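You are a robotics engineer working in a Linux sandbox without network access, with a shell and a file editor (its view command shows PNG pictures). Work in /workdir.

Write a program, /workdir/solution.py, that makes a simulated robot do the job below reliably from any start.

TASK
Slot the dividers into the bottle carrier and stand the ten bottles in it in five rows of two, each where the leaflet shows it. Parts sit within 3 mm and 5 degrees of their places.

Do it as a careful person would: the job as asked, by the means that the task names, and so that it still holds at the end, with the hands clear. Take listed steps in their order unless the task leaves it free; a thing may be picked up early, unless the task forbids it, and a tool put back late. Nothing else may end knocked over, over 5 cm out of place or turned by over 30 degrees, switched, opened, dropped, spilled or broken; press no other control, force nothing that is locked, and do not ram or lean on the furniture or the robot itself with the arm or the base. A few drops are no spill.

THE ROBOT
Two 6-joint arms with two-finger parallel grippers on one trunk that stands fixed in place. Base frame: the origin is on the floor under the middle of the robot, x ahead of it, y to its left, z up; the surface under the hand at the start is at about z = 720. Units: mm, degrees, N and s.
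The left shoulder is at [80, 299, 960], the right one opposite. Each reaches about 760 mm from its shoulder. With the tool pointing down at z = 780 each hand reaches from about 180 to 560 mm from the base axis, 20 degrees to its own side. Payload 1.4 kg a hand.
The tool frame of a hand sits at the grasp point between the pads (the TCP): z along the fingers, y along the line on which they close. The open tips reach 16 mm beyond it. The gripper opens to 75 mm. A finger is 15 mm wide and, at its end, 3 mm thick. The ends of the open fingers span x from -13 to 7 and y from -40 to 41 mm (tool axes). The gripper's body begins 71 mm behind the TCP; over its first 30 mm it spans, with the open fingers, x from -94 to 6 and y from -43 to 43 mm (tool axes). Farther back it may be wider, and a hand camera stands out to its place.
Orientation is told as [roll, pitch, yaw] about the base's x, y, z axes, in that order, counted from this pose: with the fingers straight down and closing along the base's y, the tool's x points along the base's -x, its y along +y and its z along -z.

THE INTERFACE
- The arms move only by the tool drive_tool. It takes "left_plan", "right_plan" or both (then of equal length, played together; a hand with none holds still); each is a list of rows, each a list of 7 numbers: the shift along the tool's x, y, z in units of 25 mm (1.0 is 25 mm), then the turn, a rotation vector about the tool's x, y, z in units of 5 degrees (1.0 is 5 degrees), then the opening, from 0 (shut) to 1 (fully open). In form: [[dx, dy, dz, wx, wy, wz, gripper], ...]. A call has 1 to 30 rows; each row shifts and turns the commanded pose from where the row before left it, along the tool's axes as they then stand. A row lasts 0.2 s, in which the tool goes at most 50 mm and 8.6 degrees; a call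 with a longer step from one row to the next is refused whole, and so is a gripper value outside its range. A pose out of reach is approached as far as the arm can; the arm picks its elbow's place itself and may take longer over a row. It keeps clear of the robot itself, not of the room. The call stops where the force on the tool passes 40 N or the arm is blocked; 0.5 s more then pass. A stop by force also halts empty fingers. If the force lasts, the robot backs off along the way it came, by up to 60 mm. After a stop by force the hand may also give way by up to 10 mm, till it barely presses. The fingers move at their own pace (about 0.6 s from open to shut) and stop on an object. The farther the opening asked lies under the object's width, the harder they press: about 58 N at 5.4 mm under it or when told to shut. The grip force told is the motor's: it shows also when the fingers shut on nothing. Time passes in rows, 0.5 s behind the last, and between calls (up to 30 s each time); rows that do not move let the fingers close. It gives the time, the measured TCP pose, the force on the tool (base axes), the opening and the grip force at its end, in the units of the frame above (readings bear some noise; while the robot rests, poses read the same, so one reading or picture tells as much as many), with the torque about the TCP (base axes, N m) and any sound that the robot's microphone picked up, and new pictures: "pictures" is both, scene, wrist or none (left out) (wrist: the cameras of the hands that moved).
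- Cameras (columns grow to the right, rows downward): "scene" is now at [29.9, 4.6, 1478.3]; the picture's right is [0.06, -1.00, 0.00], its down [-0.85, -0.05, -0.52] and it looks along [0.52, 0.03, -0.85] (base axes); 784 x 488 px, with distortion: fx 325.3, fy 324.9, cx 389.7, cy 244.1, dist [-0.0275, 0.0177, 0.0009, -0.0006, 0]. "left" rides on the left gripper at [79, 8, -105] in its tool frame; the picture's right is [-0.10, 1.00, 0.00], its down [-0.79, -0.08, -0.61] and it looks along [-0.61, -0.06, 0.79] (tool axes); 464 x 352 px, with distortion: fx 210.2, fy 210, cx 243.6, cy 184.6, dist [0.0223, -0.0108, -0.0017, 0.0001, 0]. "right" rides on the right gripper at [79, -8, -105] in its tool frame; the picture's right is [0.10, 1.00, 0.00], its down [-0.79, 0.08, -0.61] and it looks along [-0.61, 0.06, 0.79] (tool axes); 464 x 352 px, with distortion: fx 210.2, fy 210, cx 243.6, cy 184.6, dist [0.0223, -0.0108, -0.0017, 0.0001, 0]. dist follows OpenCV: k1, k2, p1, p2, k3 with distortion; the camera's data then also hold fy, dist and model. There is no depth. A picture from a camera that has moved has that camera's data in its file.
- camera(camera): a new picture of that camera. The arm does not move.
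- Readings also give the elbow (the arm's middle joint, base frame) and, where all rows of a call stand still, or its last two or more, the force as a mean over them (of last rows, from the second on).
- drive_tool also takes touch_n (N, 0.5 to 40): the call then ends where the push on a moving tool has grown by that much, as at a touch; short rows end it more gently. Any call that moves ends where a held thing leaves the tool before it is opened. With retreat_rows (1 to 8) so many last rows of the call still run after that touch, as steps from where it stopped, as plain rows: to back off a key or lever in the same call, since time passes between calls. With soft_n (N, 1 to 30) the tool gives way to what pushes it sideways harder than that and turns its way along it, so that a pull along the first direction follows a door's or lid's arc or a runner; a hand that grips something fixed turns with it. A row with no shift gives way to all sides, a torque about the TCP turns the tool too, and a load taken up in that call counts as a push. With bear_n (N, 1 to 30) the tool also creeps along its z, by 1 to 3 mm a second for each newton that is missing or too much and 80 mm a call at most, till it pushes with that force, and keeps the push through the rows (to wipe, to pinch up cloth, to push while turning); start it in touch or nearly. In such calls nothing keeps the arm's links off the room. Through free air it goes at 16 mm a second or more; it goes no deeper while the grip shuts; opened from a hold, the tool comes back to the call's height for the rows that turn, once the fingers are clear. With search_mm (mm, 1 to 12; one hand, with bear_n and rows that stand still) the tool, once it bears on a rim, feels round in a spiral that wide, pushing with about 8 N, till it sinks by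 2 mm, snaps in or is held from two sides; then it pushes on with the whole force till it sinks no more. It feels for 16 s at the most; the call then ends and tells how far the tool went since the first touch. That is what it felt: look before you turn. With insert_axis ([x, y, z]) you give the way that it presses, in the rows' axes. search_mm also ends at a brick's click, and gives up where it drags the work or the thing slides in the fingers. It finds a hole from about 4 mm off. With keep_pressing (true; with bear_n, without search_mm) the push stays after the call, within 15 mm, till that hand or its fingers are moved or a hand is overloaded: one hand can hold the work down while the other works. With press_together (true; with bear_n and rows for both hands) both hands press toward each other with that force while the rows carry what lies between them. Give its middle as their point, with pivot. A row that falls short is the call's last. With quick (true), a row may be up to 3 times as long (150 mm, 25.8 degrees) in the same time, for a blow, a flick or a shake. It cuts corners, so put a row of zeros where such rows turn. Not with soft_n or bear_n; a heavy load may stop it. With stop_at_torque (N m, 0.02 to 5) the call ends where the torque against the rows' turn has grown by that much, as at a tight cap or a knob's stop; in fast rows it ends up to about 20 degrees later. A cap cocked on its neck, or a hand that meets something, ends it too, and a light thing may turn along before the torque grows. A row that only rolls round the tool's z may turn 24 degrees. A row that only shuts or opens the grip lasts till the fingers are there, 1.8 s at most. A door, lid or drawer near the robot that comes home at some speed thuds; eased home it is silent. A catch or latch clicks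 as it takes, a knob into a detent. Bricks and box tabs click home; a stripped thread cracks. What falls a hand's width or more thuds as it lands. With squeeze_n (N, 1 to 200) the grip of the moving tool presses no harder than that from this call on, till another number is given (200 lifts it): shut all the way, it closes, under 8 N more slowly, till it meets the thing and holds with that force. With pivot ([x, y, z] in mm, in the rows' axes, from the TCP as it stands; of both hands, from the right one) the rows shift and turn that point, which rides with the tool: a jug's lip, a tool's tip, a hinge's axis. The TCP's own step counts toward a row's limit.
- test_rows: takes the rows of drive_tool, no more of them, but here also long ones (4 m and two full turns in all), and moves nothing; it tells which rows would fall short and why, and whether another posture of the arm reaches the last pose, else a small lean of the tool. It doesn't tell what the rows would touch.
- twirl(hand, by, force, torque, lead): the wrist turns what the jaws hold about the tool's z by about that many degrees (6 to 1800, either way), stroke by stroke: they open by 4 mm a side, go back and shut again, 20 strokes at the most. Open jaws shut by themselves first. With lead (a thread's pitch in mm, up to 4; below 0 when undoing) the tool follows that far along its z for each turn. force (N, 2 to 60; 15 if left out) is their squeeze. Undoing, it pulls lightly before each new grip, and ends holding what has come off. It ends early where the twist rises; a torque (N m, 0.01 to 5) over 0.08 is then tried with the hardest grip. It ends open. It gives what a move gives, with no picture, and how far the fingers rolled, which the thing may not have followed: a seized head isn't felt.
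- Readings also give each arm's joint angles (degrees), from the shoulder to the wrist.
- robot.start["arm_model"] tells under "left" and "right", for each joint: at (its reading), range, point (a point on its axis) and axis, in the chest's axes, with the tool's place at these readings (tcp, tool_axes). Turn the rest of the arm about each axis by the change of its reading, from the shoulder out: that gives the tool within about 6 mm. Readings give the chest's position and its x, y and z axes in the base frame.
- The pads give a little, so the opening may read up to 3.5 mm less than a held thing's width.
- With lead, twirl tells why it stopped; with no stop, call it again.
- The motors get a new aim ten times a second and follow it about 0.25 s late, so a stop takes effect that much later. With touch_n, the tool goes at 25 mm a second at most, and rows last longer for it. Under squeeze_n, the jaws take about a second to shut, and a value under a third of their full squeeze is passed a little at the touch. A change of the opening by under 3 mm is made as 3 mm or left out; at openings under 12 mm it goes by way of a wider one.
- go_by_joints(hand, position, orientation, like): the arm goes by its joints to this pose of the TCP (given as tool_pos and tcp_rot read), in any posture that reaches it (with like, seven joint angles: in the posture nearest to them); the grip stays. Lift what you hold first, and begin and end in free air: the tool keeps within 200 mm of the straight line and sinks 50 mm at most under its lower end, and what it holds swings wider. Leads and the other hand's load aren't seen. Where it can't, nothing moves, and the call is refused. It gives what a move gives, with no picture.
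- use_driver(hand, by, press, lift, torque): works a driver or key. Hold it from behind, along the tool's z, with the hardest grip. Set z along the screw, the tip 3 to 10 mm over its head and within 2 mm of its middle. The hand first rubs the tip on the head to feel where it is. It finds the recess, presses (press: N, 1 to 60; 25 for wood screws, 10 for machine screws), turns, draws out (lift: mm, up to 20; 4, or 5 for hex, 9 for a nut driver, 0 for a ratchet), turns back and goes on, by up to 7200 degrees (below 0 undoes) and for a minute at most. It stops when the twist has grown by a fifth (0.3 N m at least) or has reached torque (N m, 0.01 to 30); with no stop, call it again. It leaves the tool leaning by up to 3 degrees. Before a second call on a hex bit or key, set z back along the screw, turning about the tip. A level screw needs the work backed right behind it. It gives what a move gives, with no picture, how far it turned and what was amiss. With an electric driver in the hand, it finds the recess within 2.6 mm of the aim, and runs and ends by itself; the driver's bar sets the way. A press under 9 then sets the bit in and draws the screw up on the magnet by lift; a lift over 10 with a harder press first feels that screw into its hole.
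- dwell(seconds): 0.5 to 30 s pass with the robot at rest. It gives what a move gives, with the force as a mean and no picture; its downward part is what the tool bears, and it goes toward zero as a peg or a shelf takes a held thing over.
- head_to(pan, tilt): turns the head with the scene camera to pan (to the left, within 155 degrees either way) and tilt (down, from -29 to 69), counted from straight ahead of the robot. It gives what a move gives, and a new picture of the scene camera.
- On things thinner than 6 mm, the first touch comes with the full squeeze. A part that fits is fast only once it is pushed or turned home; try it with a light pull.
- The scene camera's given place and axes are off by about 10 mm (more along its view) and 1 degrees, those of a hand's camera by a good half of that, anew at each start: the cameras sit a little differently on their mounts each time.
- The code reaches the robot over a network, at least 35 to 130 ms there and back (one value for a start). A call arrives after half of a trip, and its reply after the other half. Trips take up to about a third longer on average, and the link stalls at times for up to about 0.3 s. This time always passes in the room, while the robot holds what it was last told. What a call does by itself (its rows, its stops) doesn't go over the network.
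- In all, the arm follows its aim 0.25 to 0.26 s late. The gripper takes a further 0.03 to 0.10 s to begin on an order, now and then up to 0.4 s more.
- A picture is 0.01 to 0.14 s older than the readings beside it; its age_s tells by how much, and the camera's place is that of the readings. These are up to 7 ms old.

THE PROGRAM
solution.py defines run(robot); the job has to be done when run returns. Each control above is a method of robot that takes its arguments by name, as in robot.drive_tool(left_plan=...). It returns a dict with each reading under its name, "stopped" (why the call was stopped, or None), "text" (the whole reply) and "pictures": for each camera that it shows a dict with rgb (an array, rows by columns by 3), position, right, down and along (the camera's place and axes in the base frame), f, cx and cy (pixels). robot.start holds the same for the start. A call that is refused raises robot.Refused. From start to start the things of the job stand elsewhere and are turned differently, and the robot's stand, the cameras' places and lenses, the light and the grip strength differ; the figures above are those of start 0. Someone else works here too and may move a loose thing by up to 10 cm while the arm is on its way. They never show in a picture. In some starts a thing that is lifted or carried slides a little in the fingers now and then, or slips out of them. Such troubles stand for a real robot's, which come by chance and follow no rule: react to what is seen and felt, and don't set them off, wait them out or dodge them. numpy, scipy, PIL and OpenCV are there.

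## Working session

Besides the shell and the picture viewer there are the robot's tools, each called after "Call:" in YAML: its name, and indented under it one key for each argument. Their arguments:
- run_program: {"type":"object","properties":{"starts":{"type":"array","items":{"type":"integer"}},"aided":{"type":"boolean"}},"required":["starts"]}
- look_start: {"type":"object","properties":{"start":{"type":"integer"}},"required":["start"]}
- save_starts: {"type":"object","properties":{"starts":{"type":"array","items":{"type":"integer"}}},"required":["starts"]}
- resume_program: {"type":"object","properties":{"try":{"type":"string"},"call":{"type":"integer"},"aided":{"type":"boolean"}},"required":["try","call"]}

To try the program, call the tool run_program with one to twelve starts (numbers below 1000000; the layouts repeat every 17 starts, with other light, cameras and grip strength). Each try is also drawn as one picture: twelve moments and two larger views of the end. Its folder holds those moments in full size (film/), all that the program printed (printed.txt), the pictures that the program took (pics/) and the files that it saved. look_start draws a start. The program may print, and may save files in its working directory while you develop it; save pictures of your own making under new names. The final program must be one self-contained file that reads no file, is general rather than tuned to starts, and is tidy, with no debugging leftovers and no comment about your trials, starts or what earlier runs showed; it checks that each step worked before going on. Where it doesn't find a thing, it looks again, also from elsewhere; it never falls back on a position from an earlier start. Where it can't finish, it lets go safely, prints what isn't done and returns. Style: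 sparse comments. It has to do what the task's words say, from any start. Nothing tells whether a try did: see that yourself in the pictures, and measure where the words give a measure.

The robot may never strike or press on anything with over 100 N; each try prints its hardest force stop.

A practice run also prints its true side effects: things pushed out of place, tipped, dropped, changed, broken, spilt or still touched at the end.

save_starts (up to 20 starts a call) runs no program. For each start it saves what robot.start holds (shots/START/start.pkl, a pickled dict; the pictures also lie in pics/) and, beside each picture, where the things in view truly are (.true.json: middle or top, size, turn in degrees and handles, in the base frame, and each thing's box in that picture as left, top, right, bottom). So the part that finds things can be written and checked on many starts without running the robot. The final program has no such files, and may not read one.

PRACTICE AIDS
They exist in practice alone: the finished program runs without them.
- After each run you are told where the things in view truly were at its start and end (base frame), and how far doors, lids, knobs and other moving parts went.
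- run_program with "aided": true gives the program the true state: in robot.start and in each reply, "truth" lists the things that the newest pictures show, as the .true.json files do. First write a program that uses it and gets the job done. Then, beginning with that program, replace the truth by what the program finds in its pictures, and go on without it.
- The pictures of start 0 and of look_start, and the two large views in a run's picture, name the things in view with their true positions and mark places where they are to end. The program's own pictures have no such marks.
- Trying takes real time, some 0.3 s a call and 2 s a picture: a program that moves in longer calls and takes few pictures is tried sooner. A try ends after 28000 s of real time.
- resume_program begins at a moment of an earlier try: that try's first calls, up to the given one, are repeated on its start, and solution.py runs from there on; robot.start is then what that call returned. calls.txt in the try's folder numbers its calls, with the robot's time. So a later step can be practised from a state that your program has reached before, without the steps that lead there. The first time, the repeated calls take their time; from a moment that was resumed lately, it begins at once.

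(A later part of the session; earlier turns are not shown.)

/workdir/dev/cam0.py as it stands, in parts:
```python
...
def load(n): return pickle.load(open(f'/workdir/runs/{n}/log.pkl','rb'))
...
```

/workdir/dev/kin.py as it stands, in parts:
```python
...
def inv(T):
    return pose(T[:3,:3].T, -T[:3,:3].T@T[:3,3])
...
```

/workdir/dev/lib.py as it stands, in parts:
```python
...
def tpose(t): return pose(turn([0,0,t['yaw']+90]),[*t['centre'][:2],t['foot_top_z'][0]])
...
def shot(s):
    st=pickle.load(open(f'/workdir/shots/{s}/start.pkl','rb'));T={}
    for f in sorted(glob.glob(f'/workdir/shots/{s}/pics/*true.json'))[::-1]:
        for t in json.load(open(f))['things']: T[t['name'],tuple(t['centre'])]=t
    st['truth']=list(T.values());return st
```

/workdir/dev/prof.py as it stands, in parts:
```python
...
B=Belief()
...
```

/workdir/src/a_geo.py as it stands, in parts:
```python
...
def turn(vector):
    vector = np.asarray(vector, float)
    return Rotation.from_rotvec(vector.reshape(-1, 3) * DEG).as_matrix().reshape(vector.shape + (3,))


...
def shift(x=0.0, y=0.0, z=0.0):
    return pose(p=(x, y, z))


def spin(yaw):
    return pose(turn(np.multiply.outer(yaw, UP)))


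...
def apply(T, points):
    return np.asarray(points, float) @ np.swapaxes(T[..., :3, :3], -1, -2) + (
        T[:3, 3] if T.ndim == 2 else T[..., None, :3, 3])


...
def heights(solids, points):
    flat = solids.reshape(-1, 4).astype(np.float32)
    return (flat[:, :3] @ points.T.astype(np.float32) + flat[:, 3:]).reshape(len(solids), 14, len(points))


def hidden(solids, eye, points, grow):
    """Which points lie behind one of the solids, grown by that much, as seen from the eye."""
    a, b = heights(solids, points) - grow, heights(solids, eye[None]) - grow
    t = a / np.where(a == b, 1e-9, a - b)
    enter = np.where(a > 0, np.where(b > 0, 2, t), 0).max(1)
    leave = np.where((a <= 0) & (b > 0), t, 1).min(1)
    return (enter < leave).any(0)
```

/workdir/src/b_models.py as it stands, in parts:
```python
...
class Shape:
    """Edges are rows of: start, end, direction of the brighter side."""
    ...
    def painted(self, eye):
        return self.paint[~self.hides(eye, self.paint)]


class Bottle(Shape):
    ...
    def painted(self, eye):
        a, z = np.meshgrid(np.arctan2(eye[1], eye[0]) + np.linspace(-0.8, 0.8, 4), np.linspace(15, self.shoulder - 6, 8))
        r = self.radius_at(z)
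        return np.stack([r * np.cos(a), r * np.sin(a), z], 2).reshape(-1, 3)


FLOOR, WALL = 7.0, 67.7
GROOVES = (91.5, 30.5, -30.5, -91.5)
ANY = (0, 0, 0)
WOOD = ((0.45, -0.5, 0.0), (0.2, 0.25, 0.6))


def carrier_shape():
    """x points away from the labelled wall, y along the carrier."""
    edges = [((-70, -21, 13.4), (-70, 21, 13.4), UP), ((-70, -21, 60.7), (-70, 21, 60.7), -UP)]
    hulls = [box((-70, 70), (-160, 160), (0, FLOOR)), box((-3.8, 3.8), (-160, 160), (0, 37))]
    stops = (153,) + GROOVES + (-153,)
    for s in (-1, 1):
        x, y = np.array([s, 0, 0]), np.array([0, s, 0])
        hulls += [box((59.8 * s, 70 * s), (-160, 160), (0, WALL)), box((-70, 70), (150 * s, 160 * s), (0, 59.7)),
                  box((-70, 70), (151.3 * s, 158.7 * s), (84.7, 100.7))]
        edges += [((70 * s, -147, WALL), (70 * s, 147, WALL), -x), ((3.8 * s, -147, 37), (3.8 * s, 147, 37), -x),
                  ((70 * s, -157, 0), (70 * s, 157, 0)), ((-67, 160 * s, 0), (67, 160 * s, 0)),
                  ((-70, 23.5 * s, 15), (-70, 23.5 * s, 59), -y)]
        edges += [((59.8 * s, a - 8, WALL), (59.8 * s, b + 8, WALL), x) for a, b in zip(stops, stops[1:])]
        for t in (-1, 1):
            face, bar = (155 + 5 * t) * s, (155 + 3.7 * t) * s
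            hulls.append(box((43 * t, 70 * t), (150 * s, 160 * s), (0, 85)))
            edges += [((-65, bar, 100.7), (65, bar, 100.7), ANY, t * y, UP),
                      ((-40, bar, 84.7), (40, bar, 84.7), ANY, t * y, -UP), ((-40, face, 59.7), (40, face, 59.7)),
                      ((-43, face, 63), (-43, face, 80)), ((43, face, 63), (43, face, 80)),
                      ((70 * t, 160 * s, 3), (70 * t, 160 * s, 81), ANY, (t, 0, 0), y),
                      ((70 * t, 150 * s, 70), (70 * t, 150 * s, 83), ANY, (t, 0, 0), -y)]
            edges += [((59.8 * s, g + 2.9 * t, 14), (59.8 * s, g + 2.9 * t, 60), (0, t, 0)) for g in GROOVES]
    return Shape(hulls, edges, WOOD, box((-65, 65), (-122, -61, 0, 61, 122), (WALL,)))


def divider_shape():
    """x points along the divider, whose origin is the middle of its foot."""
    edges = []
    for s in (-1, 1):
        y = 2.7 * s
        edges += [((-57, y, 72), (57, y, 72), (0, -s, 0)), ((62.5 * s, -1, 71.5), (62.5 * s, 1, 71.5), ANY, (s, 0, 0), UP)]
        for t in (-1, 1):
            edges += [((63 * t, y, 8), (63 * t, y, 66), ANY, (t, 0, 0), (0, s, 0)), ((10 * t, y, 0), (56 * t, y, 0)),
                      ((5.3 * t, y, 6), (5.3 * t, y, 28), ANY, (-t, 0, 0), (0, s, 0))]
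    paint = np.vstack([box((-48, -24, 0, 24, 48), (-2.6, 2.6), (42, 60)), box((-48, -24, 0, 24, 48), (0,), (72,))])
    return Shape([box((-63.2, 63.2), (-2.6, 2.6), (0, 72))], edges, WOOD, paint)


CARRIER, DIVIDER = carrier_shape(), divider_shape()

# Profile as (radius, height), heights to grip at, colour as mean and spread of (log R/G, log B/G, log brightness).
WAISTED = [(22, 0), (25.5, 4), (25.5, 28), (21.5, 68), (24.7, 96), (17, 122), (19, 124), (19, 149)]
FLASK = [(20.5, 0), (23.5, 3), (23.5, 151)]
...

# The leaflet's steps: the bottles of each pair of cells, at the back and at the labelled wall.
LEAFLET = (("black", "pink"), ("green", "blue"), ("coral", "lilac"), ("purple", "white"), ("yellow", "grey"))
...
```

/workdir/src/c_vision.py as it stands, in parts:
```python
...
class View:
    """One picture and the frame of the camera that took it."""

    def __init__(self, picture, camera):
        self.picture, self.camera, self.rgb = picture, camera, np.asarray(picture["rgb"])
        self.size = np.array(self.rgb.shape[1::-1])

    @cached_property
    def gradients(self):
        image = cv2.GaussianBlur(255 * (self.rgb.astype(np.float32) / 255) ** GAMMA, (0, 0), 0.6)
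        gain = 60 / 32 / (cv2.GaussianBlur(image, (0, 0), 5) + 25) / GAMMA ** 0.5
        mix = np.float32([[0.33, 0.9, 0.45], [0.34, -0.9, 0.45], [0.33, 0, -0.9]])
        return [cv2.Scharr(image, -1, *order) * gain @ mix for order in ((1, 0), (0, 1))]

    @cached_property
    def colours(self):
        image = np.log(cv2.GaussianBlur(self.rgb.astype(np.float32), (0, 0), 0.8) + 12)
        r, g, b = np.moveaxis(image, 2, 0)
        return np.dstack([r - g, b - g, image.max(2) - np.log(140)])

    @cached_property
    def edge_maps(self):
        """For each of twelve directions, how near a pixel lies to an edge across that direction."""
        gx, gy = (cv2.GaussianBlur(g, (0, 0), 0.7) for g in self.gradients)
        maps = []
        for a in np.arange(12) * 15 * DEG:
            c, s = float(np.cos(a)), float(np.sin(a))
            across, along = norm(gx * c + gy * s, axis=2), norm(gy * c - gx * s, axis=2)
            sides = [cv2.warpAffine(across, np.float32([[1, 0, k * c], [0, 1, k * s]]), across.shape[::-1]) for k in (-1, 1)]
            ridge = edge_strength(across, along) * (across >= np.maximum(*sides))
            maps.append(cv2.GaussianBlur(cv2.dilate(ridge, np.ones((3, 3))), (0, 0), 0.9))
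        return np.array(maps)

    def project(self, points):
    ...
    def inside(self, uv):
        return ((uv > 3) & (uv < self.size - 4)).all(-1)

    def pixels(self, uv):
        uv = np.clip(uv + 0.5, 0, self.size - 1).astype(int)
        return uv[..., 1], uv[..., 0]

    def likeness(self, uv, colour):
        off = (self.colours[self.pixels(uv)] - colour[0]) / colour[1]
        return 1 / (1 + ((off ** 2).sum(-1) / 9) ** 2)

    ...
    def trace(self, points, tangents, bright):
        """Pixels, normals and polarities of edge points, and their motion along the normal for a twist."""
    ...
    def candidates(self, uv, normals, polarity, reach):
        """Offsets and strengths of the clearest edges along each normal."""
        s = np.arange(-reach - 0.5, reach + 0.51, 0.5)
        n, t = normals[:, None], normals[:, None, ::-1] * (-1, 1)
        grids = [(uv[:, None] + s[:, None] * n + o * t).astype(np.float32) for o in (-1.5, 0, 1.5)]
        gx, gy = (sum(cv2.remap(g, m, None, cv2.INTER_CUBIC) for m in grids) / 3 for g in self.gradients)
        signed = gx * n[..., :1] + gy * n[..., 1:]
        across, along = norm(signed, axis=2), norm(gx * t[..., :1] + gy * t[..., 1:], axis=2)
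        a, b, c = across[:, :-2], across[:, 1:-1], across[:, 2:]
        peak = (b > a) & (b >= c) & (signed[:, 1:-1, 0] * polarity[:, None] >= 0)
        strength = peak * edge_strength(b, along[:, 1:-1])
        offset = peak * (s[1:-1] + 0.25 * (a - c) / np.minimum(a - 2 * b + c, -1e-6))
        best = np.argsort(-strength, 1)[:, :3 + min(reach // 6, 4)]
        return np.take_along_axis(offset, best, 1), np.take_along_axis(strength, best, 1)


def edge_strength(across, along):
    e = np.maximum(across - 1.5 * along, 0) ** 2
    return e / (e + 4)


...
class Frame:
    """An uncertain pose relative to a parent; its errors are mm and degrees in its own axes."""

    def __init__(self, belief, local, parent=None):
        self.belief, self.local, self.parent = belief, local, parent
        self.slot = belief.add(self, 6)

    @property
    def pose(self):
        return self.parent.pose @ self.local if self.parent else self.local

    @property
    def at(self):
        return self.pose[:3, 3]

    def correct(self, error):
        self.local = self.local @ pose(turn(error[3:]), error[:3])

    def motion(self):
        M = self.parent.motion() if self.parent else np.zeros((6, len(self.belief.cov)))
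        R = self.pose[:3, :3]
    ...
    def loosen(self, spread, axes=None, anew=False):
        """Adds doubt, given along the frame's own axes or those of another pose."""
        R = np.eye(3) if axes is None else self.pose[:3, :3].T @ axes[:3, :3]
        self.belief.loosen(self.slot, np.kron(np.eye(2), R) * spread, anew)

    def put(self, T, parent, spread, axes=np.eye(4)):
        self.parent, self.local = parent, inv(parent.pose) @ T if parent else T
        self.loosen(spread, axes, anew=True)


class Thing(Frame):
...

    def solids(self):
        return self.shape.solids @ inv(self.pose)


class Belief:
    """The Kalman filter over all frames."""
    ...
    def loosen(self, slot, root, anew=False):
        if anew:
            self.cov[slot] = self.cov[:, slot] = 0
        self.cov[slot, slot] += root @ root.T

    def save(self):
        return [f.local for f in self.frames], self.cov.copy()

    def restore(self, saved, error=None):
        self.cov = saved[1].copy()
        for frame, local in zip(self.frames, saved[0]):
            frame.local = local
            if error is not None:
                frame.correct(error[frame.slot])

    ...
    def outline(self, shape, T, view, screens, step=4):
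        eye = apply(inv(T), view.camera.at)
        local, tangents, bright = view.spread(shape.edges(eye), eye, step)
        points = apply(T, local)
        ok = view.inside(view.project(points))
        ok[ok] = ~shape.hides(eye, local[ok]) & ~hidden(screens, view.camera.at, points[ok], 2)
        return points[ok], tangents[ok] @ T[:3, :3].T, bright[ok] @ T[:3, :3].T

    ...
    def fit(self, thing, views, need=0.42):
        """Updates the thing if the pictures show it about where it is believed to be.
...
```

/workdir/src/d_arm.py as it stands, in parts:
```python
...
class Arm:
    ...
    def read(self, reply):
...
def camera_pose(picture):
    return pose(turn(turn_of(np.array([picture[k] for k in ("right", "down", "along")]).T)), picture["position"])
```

```bash
cd /workdir/dev; python - <<'E'
s=open('../src/c_vision.py').read()
a=s.index("    @cached_property\n    def gradients");b=s.index("    @cached_property\n    def colours")
s=s[:a]+'''    @cached_property
    def light(self):
        return cv2.GaussianBlur((self.rgb.astype(np.float32) / 255) ** 2.2 + 0.01, (0, 0), 0.6)

    @cached_property
    def gradients(self):
        """Slopes of brightness and of two hues, taken in linear light so that blur does not shift an edge."""
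        around = cv2.GaussianBlur(self.light, (0, 0), 6)
        balance = around.mean(2, keepdims=True) / around
        mix = np.float32([[0.33, 0.9, 0.45], [0.34, -0.9, 0.45], [0.33, 0, -0.9]])
        return [cv2.Scharr(self.light, -1, *order) * balance @ mix for order in ((1, 0), (0, 1))]

    @cached_property
    def gain(self):
        return 0.8 / cv2.GaussianBlur(self.light.mean(2), (0, 0), 1.5)

'''+s[b:]
s=s.replace("edge_strength(across, along) * (across","edge_strength(across, along, self.gain) * (across")
s=s.replace("edge_strength(b, along[:, 1:-1])","edge_strength(across, along, cv2.remap(self.gain, grids[1], None, cv2.INTER_LINEAR))[:, 1:-1]")
s=s.replace("def edge_strength(across, along):\n    e = np.maximum(across - 1.5 * along, 0) ** 2","def edge_strength(across, along, gain):\n    e = (gain * np.maximum(across - 1.5 * along, 0)) ** 2")
s+='''
    def scan(self, thing, views, stances, centre, reach):
        """The best poses of the thing, in one of the stances, within reach (in x and y) of the centre."""
        shape, screens, found = thing.shape, [self.screens(thing, v) for v in views], []
        grid = box(np.arange(-38, 40, 4), np.arange(-38, 40, 4), (0,))
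        tiles = box(*(c + 80 * (np.arange(n) - (n - 1) / 2) for c, n in zip(centre, np.ceil(np.divide(reach, 40)))), (0,))
        for tile, stance in product(tiles, stances):
            T, paint = pose(p=tile) @ stance, []
            for view, screen in zip(views, screens):
                if view.inside(view.project(T[:3, 3] + box((-60, 60), (-60, 60), (0, 80)))).any():
                    points = apply(T, shape.painted(apply(inv(T), view.camera.at)))
                    points = points[view.inside(view.project(points)) & ~hidden(screen, view.camera.at, points, 0)]
                    paint.append(view.likeness(view.project(grid[:, None] + points), shape.colour))
            paint = np.hstack(paint + [np.zeros((len(grid), 1))]).mean(1)
            moves, paint = grid[paint > 0.5], paint[paint > 0.5]
            if not len(moves):
                continue
            edges = [np.zeros((len(moves), 6))]
            for view, screen in zip(views, screens):
                points, tangents, bright = self.outline(shape, T, view, screen, 10 if shape is CARRIER else 5)
                normals = view.trace(points, tangents, bright)[1]
                sector = (np.arctan2(normals[:, 1], normals[:, 0]) / DEG / 15).round().astype(int) % 12
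                edges.append(view.edge_maps[(sector, *view.pixels(view.project(moves[:, None] + points)))])
            score = np.hstack(edges).mean(1) * np.minimum(1, 0.2 + paint)
            while score.max() > 0.3:
                found.append((score.max(), pose(p=moves[score.argmax()]) @ T))
                score[norm(moves - moves[score.argmax()], axis=1) < 25] = 0
        best = []
        for _, T in sorted(found, key=lambda f: -f[0]):
            if len(best) < 8 and all(norm(T[:3, 3] - other[:3, 3]) > 14 for other in best):
                best.append(T)
        return best

    def choose(self, thing, views, poses, spread, need=0.5, parent=None):
        """Fits the thing from each of the poses and keeps the best match, if that is good enough."""
        saved, before, best = self.save(), thing.parent, (need, None)
        for T in poses:
            thing.put(T, parent, spread)
            quality = self.fit(thing, views) or 0
            if quality > best[0] and not self.overlaps(thing):
                best = quality, self.save()
            self.restore(saved)
        if best[1] is None:
            thing.parent = before
            return 0
        self.restore(best[1])
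        thing.known = True
        return best[0]

    def overlaps(self, thing):
        points = apply(thing.pose, thing.shape.skin)
        for other in self.things:
            if other.known and other is not thing:
                if norm(other.middle - thing.middle) < 20 or heights(other.solids(), points).max(1).min() < -9:
                    return True
        return False
'''
s=s.replace('''    def solids(self):
        return self.shape''','''    @property
    def middle(self):
        return apply(self.pose, UP * self.shape.height / 2)

    def solids(self):
        return self.shape''')
open('../src/c_vision.py','w').write(s)
s=open('../src/b_models.py').read()
a=s.index("WAISTED = ");b=s.index("# The leaflet's steps")
s=s[:a]+'''WAISTED = [(23, 0), (25.1, 3.5), (24.9, 27.5), (21.5, 57.7), (22.3, 72), (24.7, 93.8), (23.9, 103.7), (16.4, 122),
           (19.4, 125), (19.3, 148.4)]
FLASK = [(22, 0), (23.3, 2.9), (23.4, 151.5)]
BOTTLES = {
    "black": Bottle([(22.5, 0), (25.4, 2.5), (25.7, 41.2), (24, 48), (24.1, 66.2), (25.2, 72.3), (25.7, 92.6), (24.8, 102),
                     (18.7, 113.5), (18.8, 136.9), (11.9, 137), (11.7, 155)], (126,), tint(0.01, -0.07, -1.1)),
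    "pink": Bottle([(22, 0), (25.9, 3), (26.2, 92.8), (25.1, 95.3), (24.2, 119.1), (19, 119.2), (17.1, 127.4), (11, 133.2),
                    (3.9, 135.6)], (108,), tint(0.28, -0.06, 0)),
    "green": Bottle(WAISTED, (137,), tint(-0.42, -0.93, -0.55)),
    "blue": Bottle([(22.5, 0), (24.8, 2.9), (24.9, 97.9), (24.1, 116.7), (13, 116.8), (12.8, 129.5), (10.3, 134.9),
                    (2.9, 138.7)], (106,), tint(-0.22, 0.24, -0.25)),
    "coral": Bottle(FLASK, (138,), tint(0.78, 0.01, 0)),
    "lilac": Bottle(WAISTED, (137,), tint(0.12, 0.14, -0.35)),
    "purple": Bottle(FLASK, (138,), tint(0.5, 0.58, -0.55)),
    "white": Bottle([(21.4, 0), (24.1, 3.3), (24.4, 120.4), (24, 150)], (137,), tint(0, -0.04, -0.05)),
    "yellow": Bottle([(21, 0), (24.6, 2.6), (25, 99.8), (21.4, 104), (21.7, 121.7)], (112,), tint(0.08, -0.83, -0.25)),
    "grey": Bottle([(23, 0), (24.7, 3.9), (25.1, 102), (25.4, 103.2), (25.1, 125.8)], (114,), tint(-0.07, 0.03, -0.55)),
}

'''+s[b:]
s=s.replace('''FLOOR, WALL =''','''def tint(red, blue, brightness):
    """Mean and spread of the logarithms of red over green, blue over green and brightness."""
    return (red, blue, brightness), (0.055 + 0.1 * abs(red), 0.055 + 0.15 * abs(blue), 0.33)


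FLOOR, WALL =''').replace("WOOD = ((0.45, -0.5, 0.0), (0.2, 0.25, 0.6))\n","")
s=s.replace("Shape(hulls, edges, WOOD,","Shape(hulls, edges, tint(0.28, -0.4, 0),").replace("edges, WOOD, paint","edges, tint(0.22, -0.38, -0.1), paint")
s=s.replace("# Profile as (radius, height), heights to grip at, colour as mean and spread of (log R/G, log B/G, log brightness).","# A bottle: its profile as (radius, height), the heights to grip it at, and its colour.")
open('../src/b_models.py','w').write(s)
E
python t2.py 004_start13 004_start14 004_start6 | tail -22; python prof.py | cut -c1-200
cat > t3.py <<'E'
from t2 import *
# global detection in the scene picture
for s in range(17):
    st=shot(s);B=Belief();B.arms=[Arm(B,h,st) for h in('left','right')]
    B.scene=Frame(B,camera_pose(st['pictures']['scene']));B.scene.loosen((8,8,14,.8,.8,.8))
    V=[View(st['pictures']['scene'],B.scene)];t0=time.time()
    B.things=[Thing(B,'carrier',CARRIER)]+[Thing(B,k,BOTTLES[k]) for k in 'coral purple green blue yellow pink lilac black white grey'.split()]
    out=''
    for t in B.things:
        if t.shape is CARRIER: P=B.scan(t,V,shift(z=720)@spin(np.arange(-40,41,4.)),(550,0),(160,160));sp=(6,6,.1,.02,.02,3)
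        else: P=B.scan(t,V,[shift(z=723)],(550,0),(240,640));sp=(6,6,2,.1,.1,0)
        q=B.choose(t,V,P,sp,.3)
        tr=[x for x in st['truth'] if t.name in x['name']]
        out+=' %s %d:%s'%(t.name[:4],q*100,'%d'%norm(t.at[:2]-tr[0]['centre'][:2]) if tr and q else '-' if tr else 'na')
    print(s,out,'%.1f'%(time.time()-t0))
E
python t3.py
```

```text
right6 78 -- -- -- -- -- -- 77 -- -- -- 83 -- -- -- 0.07
right7 78 -- -- -- -- -- -- 79 -- -- -- 82 -- -- -- 0.07
right8 72 -- -- -- -- -- -- 82 -- -- -- 72 -- -- -- 0.07
right9 54 77 68 67 63 65 77  9 -- 64 75 11 78 77 69 0.18
right10 72 -- -- -- 65 -- -- 78 -- -- -- -- -- -- -- 0.08
right11 75 -- -- -- -- 31 -- -- 68 -- -- -- -- -- -- 0.08
right12 72 77 68 72 65 -- 78 -- 71 64 12 79 77 -- -- 0.19
rightb0 70 -- -- -- -- 61 -- 76 83 -- 69 51 -- 75 67 0.09
rightb1 71 -- -- -- -- -- -- 78 -- -- 73 51 -- 80 68 0.08
rightb2 59 -- -- -- -- 64 -- 76 80 -- 80 80 -- 67 73 0.08
rightb3 58 -- -- -- -- 74 -- 79 77 -- 67 83 -- 61 77 0.09
rightb4 57 -- -- -- 58 67 -- 83 76 74 63 61 -- 65 74 0.10
rightb5 66 -- -- -- -- 68 -- 67 75 -- -- 69 -- -- 71 0.09
rightb6 64 -- -- -- -- 80 -- 76 80 -- -- 78 -- -- 61 0.08
rightb7 59 -- -- -- 70 70 -- 76 77 -- 71 68 -- 73 -- 0.09
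home 69 77 71 70 67 67 77 76 82 66 73 75 79 66 77 0.19
hand 66 37 40 35 40 80 72 -- 84 67 -- -- -- -- -- 0.16
hand 72 46 55 63 71 80 58 -- 85 74 -- -- 49 -- -- 0.17
hand 73 -- -- -- -- -- -- -- -- -- -- -- -- -- -- 0.06
hand 69 48 57 65 72 80 -- -- 85 76 -- -- 60 -- -- 0.16
[ 1.47  0.49 -0.92  1.21  3.59 -1.74  0.    0.03  0.02  0.59 -0.1   0.  ]
[-0.48  2.14 -2.06  2.9  -0.43 -1.66  0.   -0.15  0.11  0.46  0.2   0.  ]
['black'] 0.71 0.47 [(22.2, -0.0), (24.8, 0.9), (25.6, 41.4), (24.0, 47.9), (24.0, 66.2), (25.1, 72.6), (25.6, 92.3), (25.0, 101.9), (18.7, 113.8), (18.8, 137.5), (12.0, 137.6), (11.8, 154.0), (10.6, 
['pink'] 0.77 0.34 [(22.0, -0.0), (25.8, 2.3), (26.2, 93.3), (24.9, 95.4), (24.2, 119.0), (19.1, 119.2), (17.0, 127.7), (11.0, 133.3), (3.9, 135.5)]
['green', 'lilac'] 0.77 0.38 [(23.7, -0.0), (24.7, 3.2), (24.5, 27.4), (21.4, 57.7), (22.4, 72.0), (24.7, 93.8), (23.9, 103.5), (16.4, 122.0), (19.4, 124.9), (19.3, 146.9), (19.0, 148.4)]
['blue'] 0.79 0.40 [(23.2, -0.0), (24.5, 2.5), (24.7, 97.8), (24.0, 117.1), (13.0, 117.2), (12.7, 129.9), (10.6, 134.6), (3.6, 139.2)]
['coral', 'purple'] 0.76 0.41 [(22.7, -0.0), (23.1, 2.9), (23.3, 120.0), (23.3, 151.0), (23.1, 151.8)]
['white'] 0.80 0.37 [(21.7, -0.0), (24.0, 2.9), (24.2, 120.7), (23.9, 150.1)]
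['yellow'] 0.75 0.47 [(21.0, -0.0), (24.1, 1.8), (24.8, 101.3), (21.2, 104.0), (21.7, 121.8)]
['grey'] 0.74 0.40 [(23.9, -0.0), (24.6, 3.8), (25.1, 102.1), (25.3, 103.3), (25.0, 125.7)]
0  carr 71:17 cora 75:21 purp 69:15 gree 79:15 blue 84:14 yell 0:- pink 0:- lila 55:15 blac 52:15 whit 65:750 grey 0:- 3.2
1  carr 76:36 cora 61:30 purp 72:37 gree 69:38 blue 84:35 yell 64:40 pink 70:29 lila 69:42 blac 79:37 whit 57:751 grey 0:- 3.4
2  carr 69:56 cora 65:68 purp 73:61 gree 77:62 blue 76:60 yell 0:- pink 77:63 lila 69:60 blac 63:60 whit 79:62 grey 80:59 3.5
3  carr 70:35 cora 65:37 purp 70:36 gree 72:31 blue 83:33 yell 35:33 pink 79:39 lila 63:30 blac 56:34 whit 58:734 grey 55:815 3.4
4  carr 74:6 cora 59:6 purp 65:6 gree 76:4 blue 83:6 yell 56:7 pink 77:5 lila 72:5 blac 71:5 whit 75:5 grey 76:6 3.4
5  carr 71:19 cora 56:17 purp 75:25 gree 72:26 blue 82:25 yell 63:29 pink 82:18 lila 68:29 blac 72:27 whit 50:714 grey 0:- 3.4
6  carr 72:14 cora 66:21 purp 75:9 gree 76:7 blue 80:9 yell 47:8 pink 75:27 lila 51:7 blac 61:11 whit 74:29 grey 74:7 3.5
7  carr 72:61 cora 66:52 purp 73:58 gree 74:57 blue 84:56 yell 60:58 pink 83:49 lila 73:59 blac 71:58 whit 62:693 grey 31:712 3.4
8  carr 75:12 cora 62:11 purp 73:12 gree 78:12 blue 85:12 yell 0:- pink 66:12 lila 61:13 blac 63:12 whit 64:31 grey 77:13 3.6
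9  carr 67:16 cora 67:15 purp 72:19 gree 71:17 blue 84:18 yell 0:- pink 75:15 lila 62:19 blac 68:19 whit 56:14 grey 66:18 3.2
10  carr 71:13 cora 62:13 purp 70:15 gree 77:14 blue 82:15 yell 0:- pink 79:12 lila 75:16 blac 69:16 whit 0:- grey 75:16 3.3
11  carr 67:9 cora 65:7 purp 76:9 gree 78:9 blue 85:8 yell 0:- pink 68:7 lila 72:10 blac 68:9 whit 79:7 grey 69:10 3.4
12  carr 73:29 cora 67:32 purp 73:29 gree 76:26 blue 82:27 yell 0:- pink 68:30 lila 74:26 blac 83:26 whit 69:32 grey 74:26 3.1
13  carr 74:14 cora 66:17 purp 71:15 gree 73:13 blue 84:15 yell 52:16 pink 78:17 lila 71:14 blac 74:15 whit 67:16 grey 72:13 3.2
14  carr 74:25 cora 65:23 purp 72:22 gree 79:23 blue 82:21 yell 54:22 pink 73:24 lila 68:23 blac 72:21 whit 57:757 grey 0:- 3.3
15  carr 70:5 cora 59:6 purp 75:4 gree 73:4 blue 79:4 yell 0:- pink 79:5 lila 75:5 blac 74:5 whit 70:4 grey 77:4 3.3
16  carr 74:9 cora 59:13 purp 65:7 gree 77:6 blue 82:8 yell 47:7 pink 74:12 lila 78:5 blac 73:8 whit 77:12 grey 79:5 3.6
```

```bash
cd /workdir/dev; cat > t4.py <<'E'
from t2 import *
from scipy.optimize import least_squares
for s in range(17):
    st=shot(s);B=Belief();T0=camera_pose(st['pictures']['scene']);B.scene=Frame(B,T0);v=View(st['pictures']['scene'],B.scene)
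    tr=[t for t in json.load(open(f'/workdir/shots/{s}/pics/000_scene.true.json'))['things'] if 'tray' not in t['name'] and 'leaf' not in t['name']]
    B.arms=[Arm(B,h,st) for h in('left','right')];B.scene.loosen((8,8,14,1.5,1.5,1.5));V=[v]
    B.things=[Thing(B,'carrier',CARRIER)]+[Thing(B,k,BOTTLES[k]) for k in 'coral purple green blue pink lilac black'.split()]
    X=[];Y=[]
    for t in B.things:
        if t.shape is CARRIER: P=B.scan(t,V,shift(z=720)@spin(np.arange(-40,41,4.)),(550,0),(160,160));sp=(6,6,.1,.02,.02,3)
        else: P=B.scan(t,V,[shift(z=724)],(550,0),(240,640));sp=(6,6,.3,.1,.1,0)
        q=B.choose(t,V,P,sp,.3)
    for t in B.things:
        k=[x for x in tr if t.name in x['name']]
        if t.known and k:
            for z in(0,120): X.append(tpose(k[0])[:3,3]+UP*z);Y.append(v.project(t.at+UP*z))
    def f(x):
        B.scene.local=T0@pose(turn(x[3:]),x[:3]);return np.r_[(v.project(np.array(X))-Y).ravel(),x[:3]/30]
    r=least_squares(f,np.zeros(6));print(s,r.x,T0[:3,:3]@r.x[3:],'%.2f'%r.fun.std(),st['head pan, tilt'],st['pictures']['scene']['f'])
E
python t4.py
```

```text
0 [ -1.84   2.97 -15.12  -0.7   -0.26  -0.53] [-0.1   0.7   0.59] 0.25 [3.5, 58.6] 325.3
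1 [ -6.15 -10.11 -21.12   0.32  -0.38  -0.68] [-0.06 -0.32  0.77] 0.27 [0.1, 56.4] 410.8
2 [  4.8    3.22 -23.46  -0.94   0.45   0.07] [-0.37  0.93 -0.3 ] 0.24 [2.5, 56.3] 346.0
3 [-524.2  -521.62  718.76  -73.68   31.84  -32.6 ] [-52.12  68.67   8.5 ] 68.84 [5.9, 55.1] 328.1
4 [ -0.29  -8.97 -10.    -0.25   0.38  -0.56] [-0.62  0.25  0.27] 0.23 [-0.1, 57.9] 399.1
5 [-5.1   3.86  0.7  -0.34  0.99  0.17] [-0.7   0.35 -0.71] 0.29 [-0.8, 54.2] 363.5
6 [  6.41  -4.5  -14.65  -0.29  -0.16  -0.52] [-0.15  0.29  0.53] 0.23 [-0.6, 56.4] 361.6
7 [  6.6  -18.21  -5.39   0.83  -0.82   0.17] [ 0.86 -0.75  0.3 ] 0.25 [5.7, 57.6] 305.2
8 [ 2.24 -3.94  3.71  0.45 -0.23 -0.03] [ 0.2  -0.44  0.15] 0.32 [3.1, 57.8] 399.3
9 [-0.07  8.32  5.5  -0.34 -0.59 -0.08] [0.39 0.39 0.41] 0.29 [6.8, 54.6] 315.9
10 [-3.57 -9.55 -3.52 -0.35  1.03  0.16] [-0.8   0.28 -0.69] 0.22 [5.1, 56.7] 363.8
11 [ 5.98 -8.97 -3.79 -1.34  0.35 -0.15] [-0.44  1.32 -0.06] 0.23 [2.7, 58.8] 337.1
12 [-9.91  0.61 -0.31 -0.35  0.23 -0.25] [-0.29  0.38  0.06] 0.29 [-6.1, 52.8] 332.9
13 [ -5.7  -14.16  -4.55  -0.17  -0.39   0.5 ] [ 0.62  0.16 -0.18] 0.21 [-1.4, 54.3] 345.6
14 [-4.68  0.31 -3.62 -0.95  0.53 -0.15] [-0.6   0.9  -0.15] 0.40 [4.4, 58.3] 395.9
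15 [-3.68 -9.41 -6.1  -0.83 -0.01  0.35] [ 0.23  0.83 -0.28] 0.26 [-2.0, 56.5] 324.1
16 [ 10.03 -12.43   1.34  -1.26  -0.45   0.04] [0.32 1.29 0.21] 1.16 [3.8, 57.8] 386.6
```

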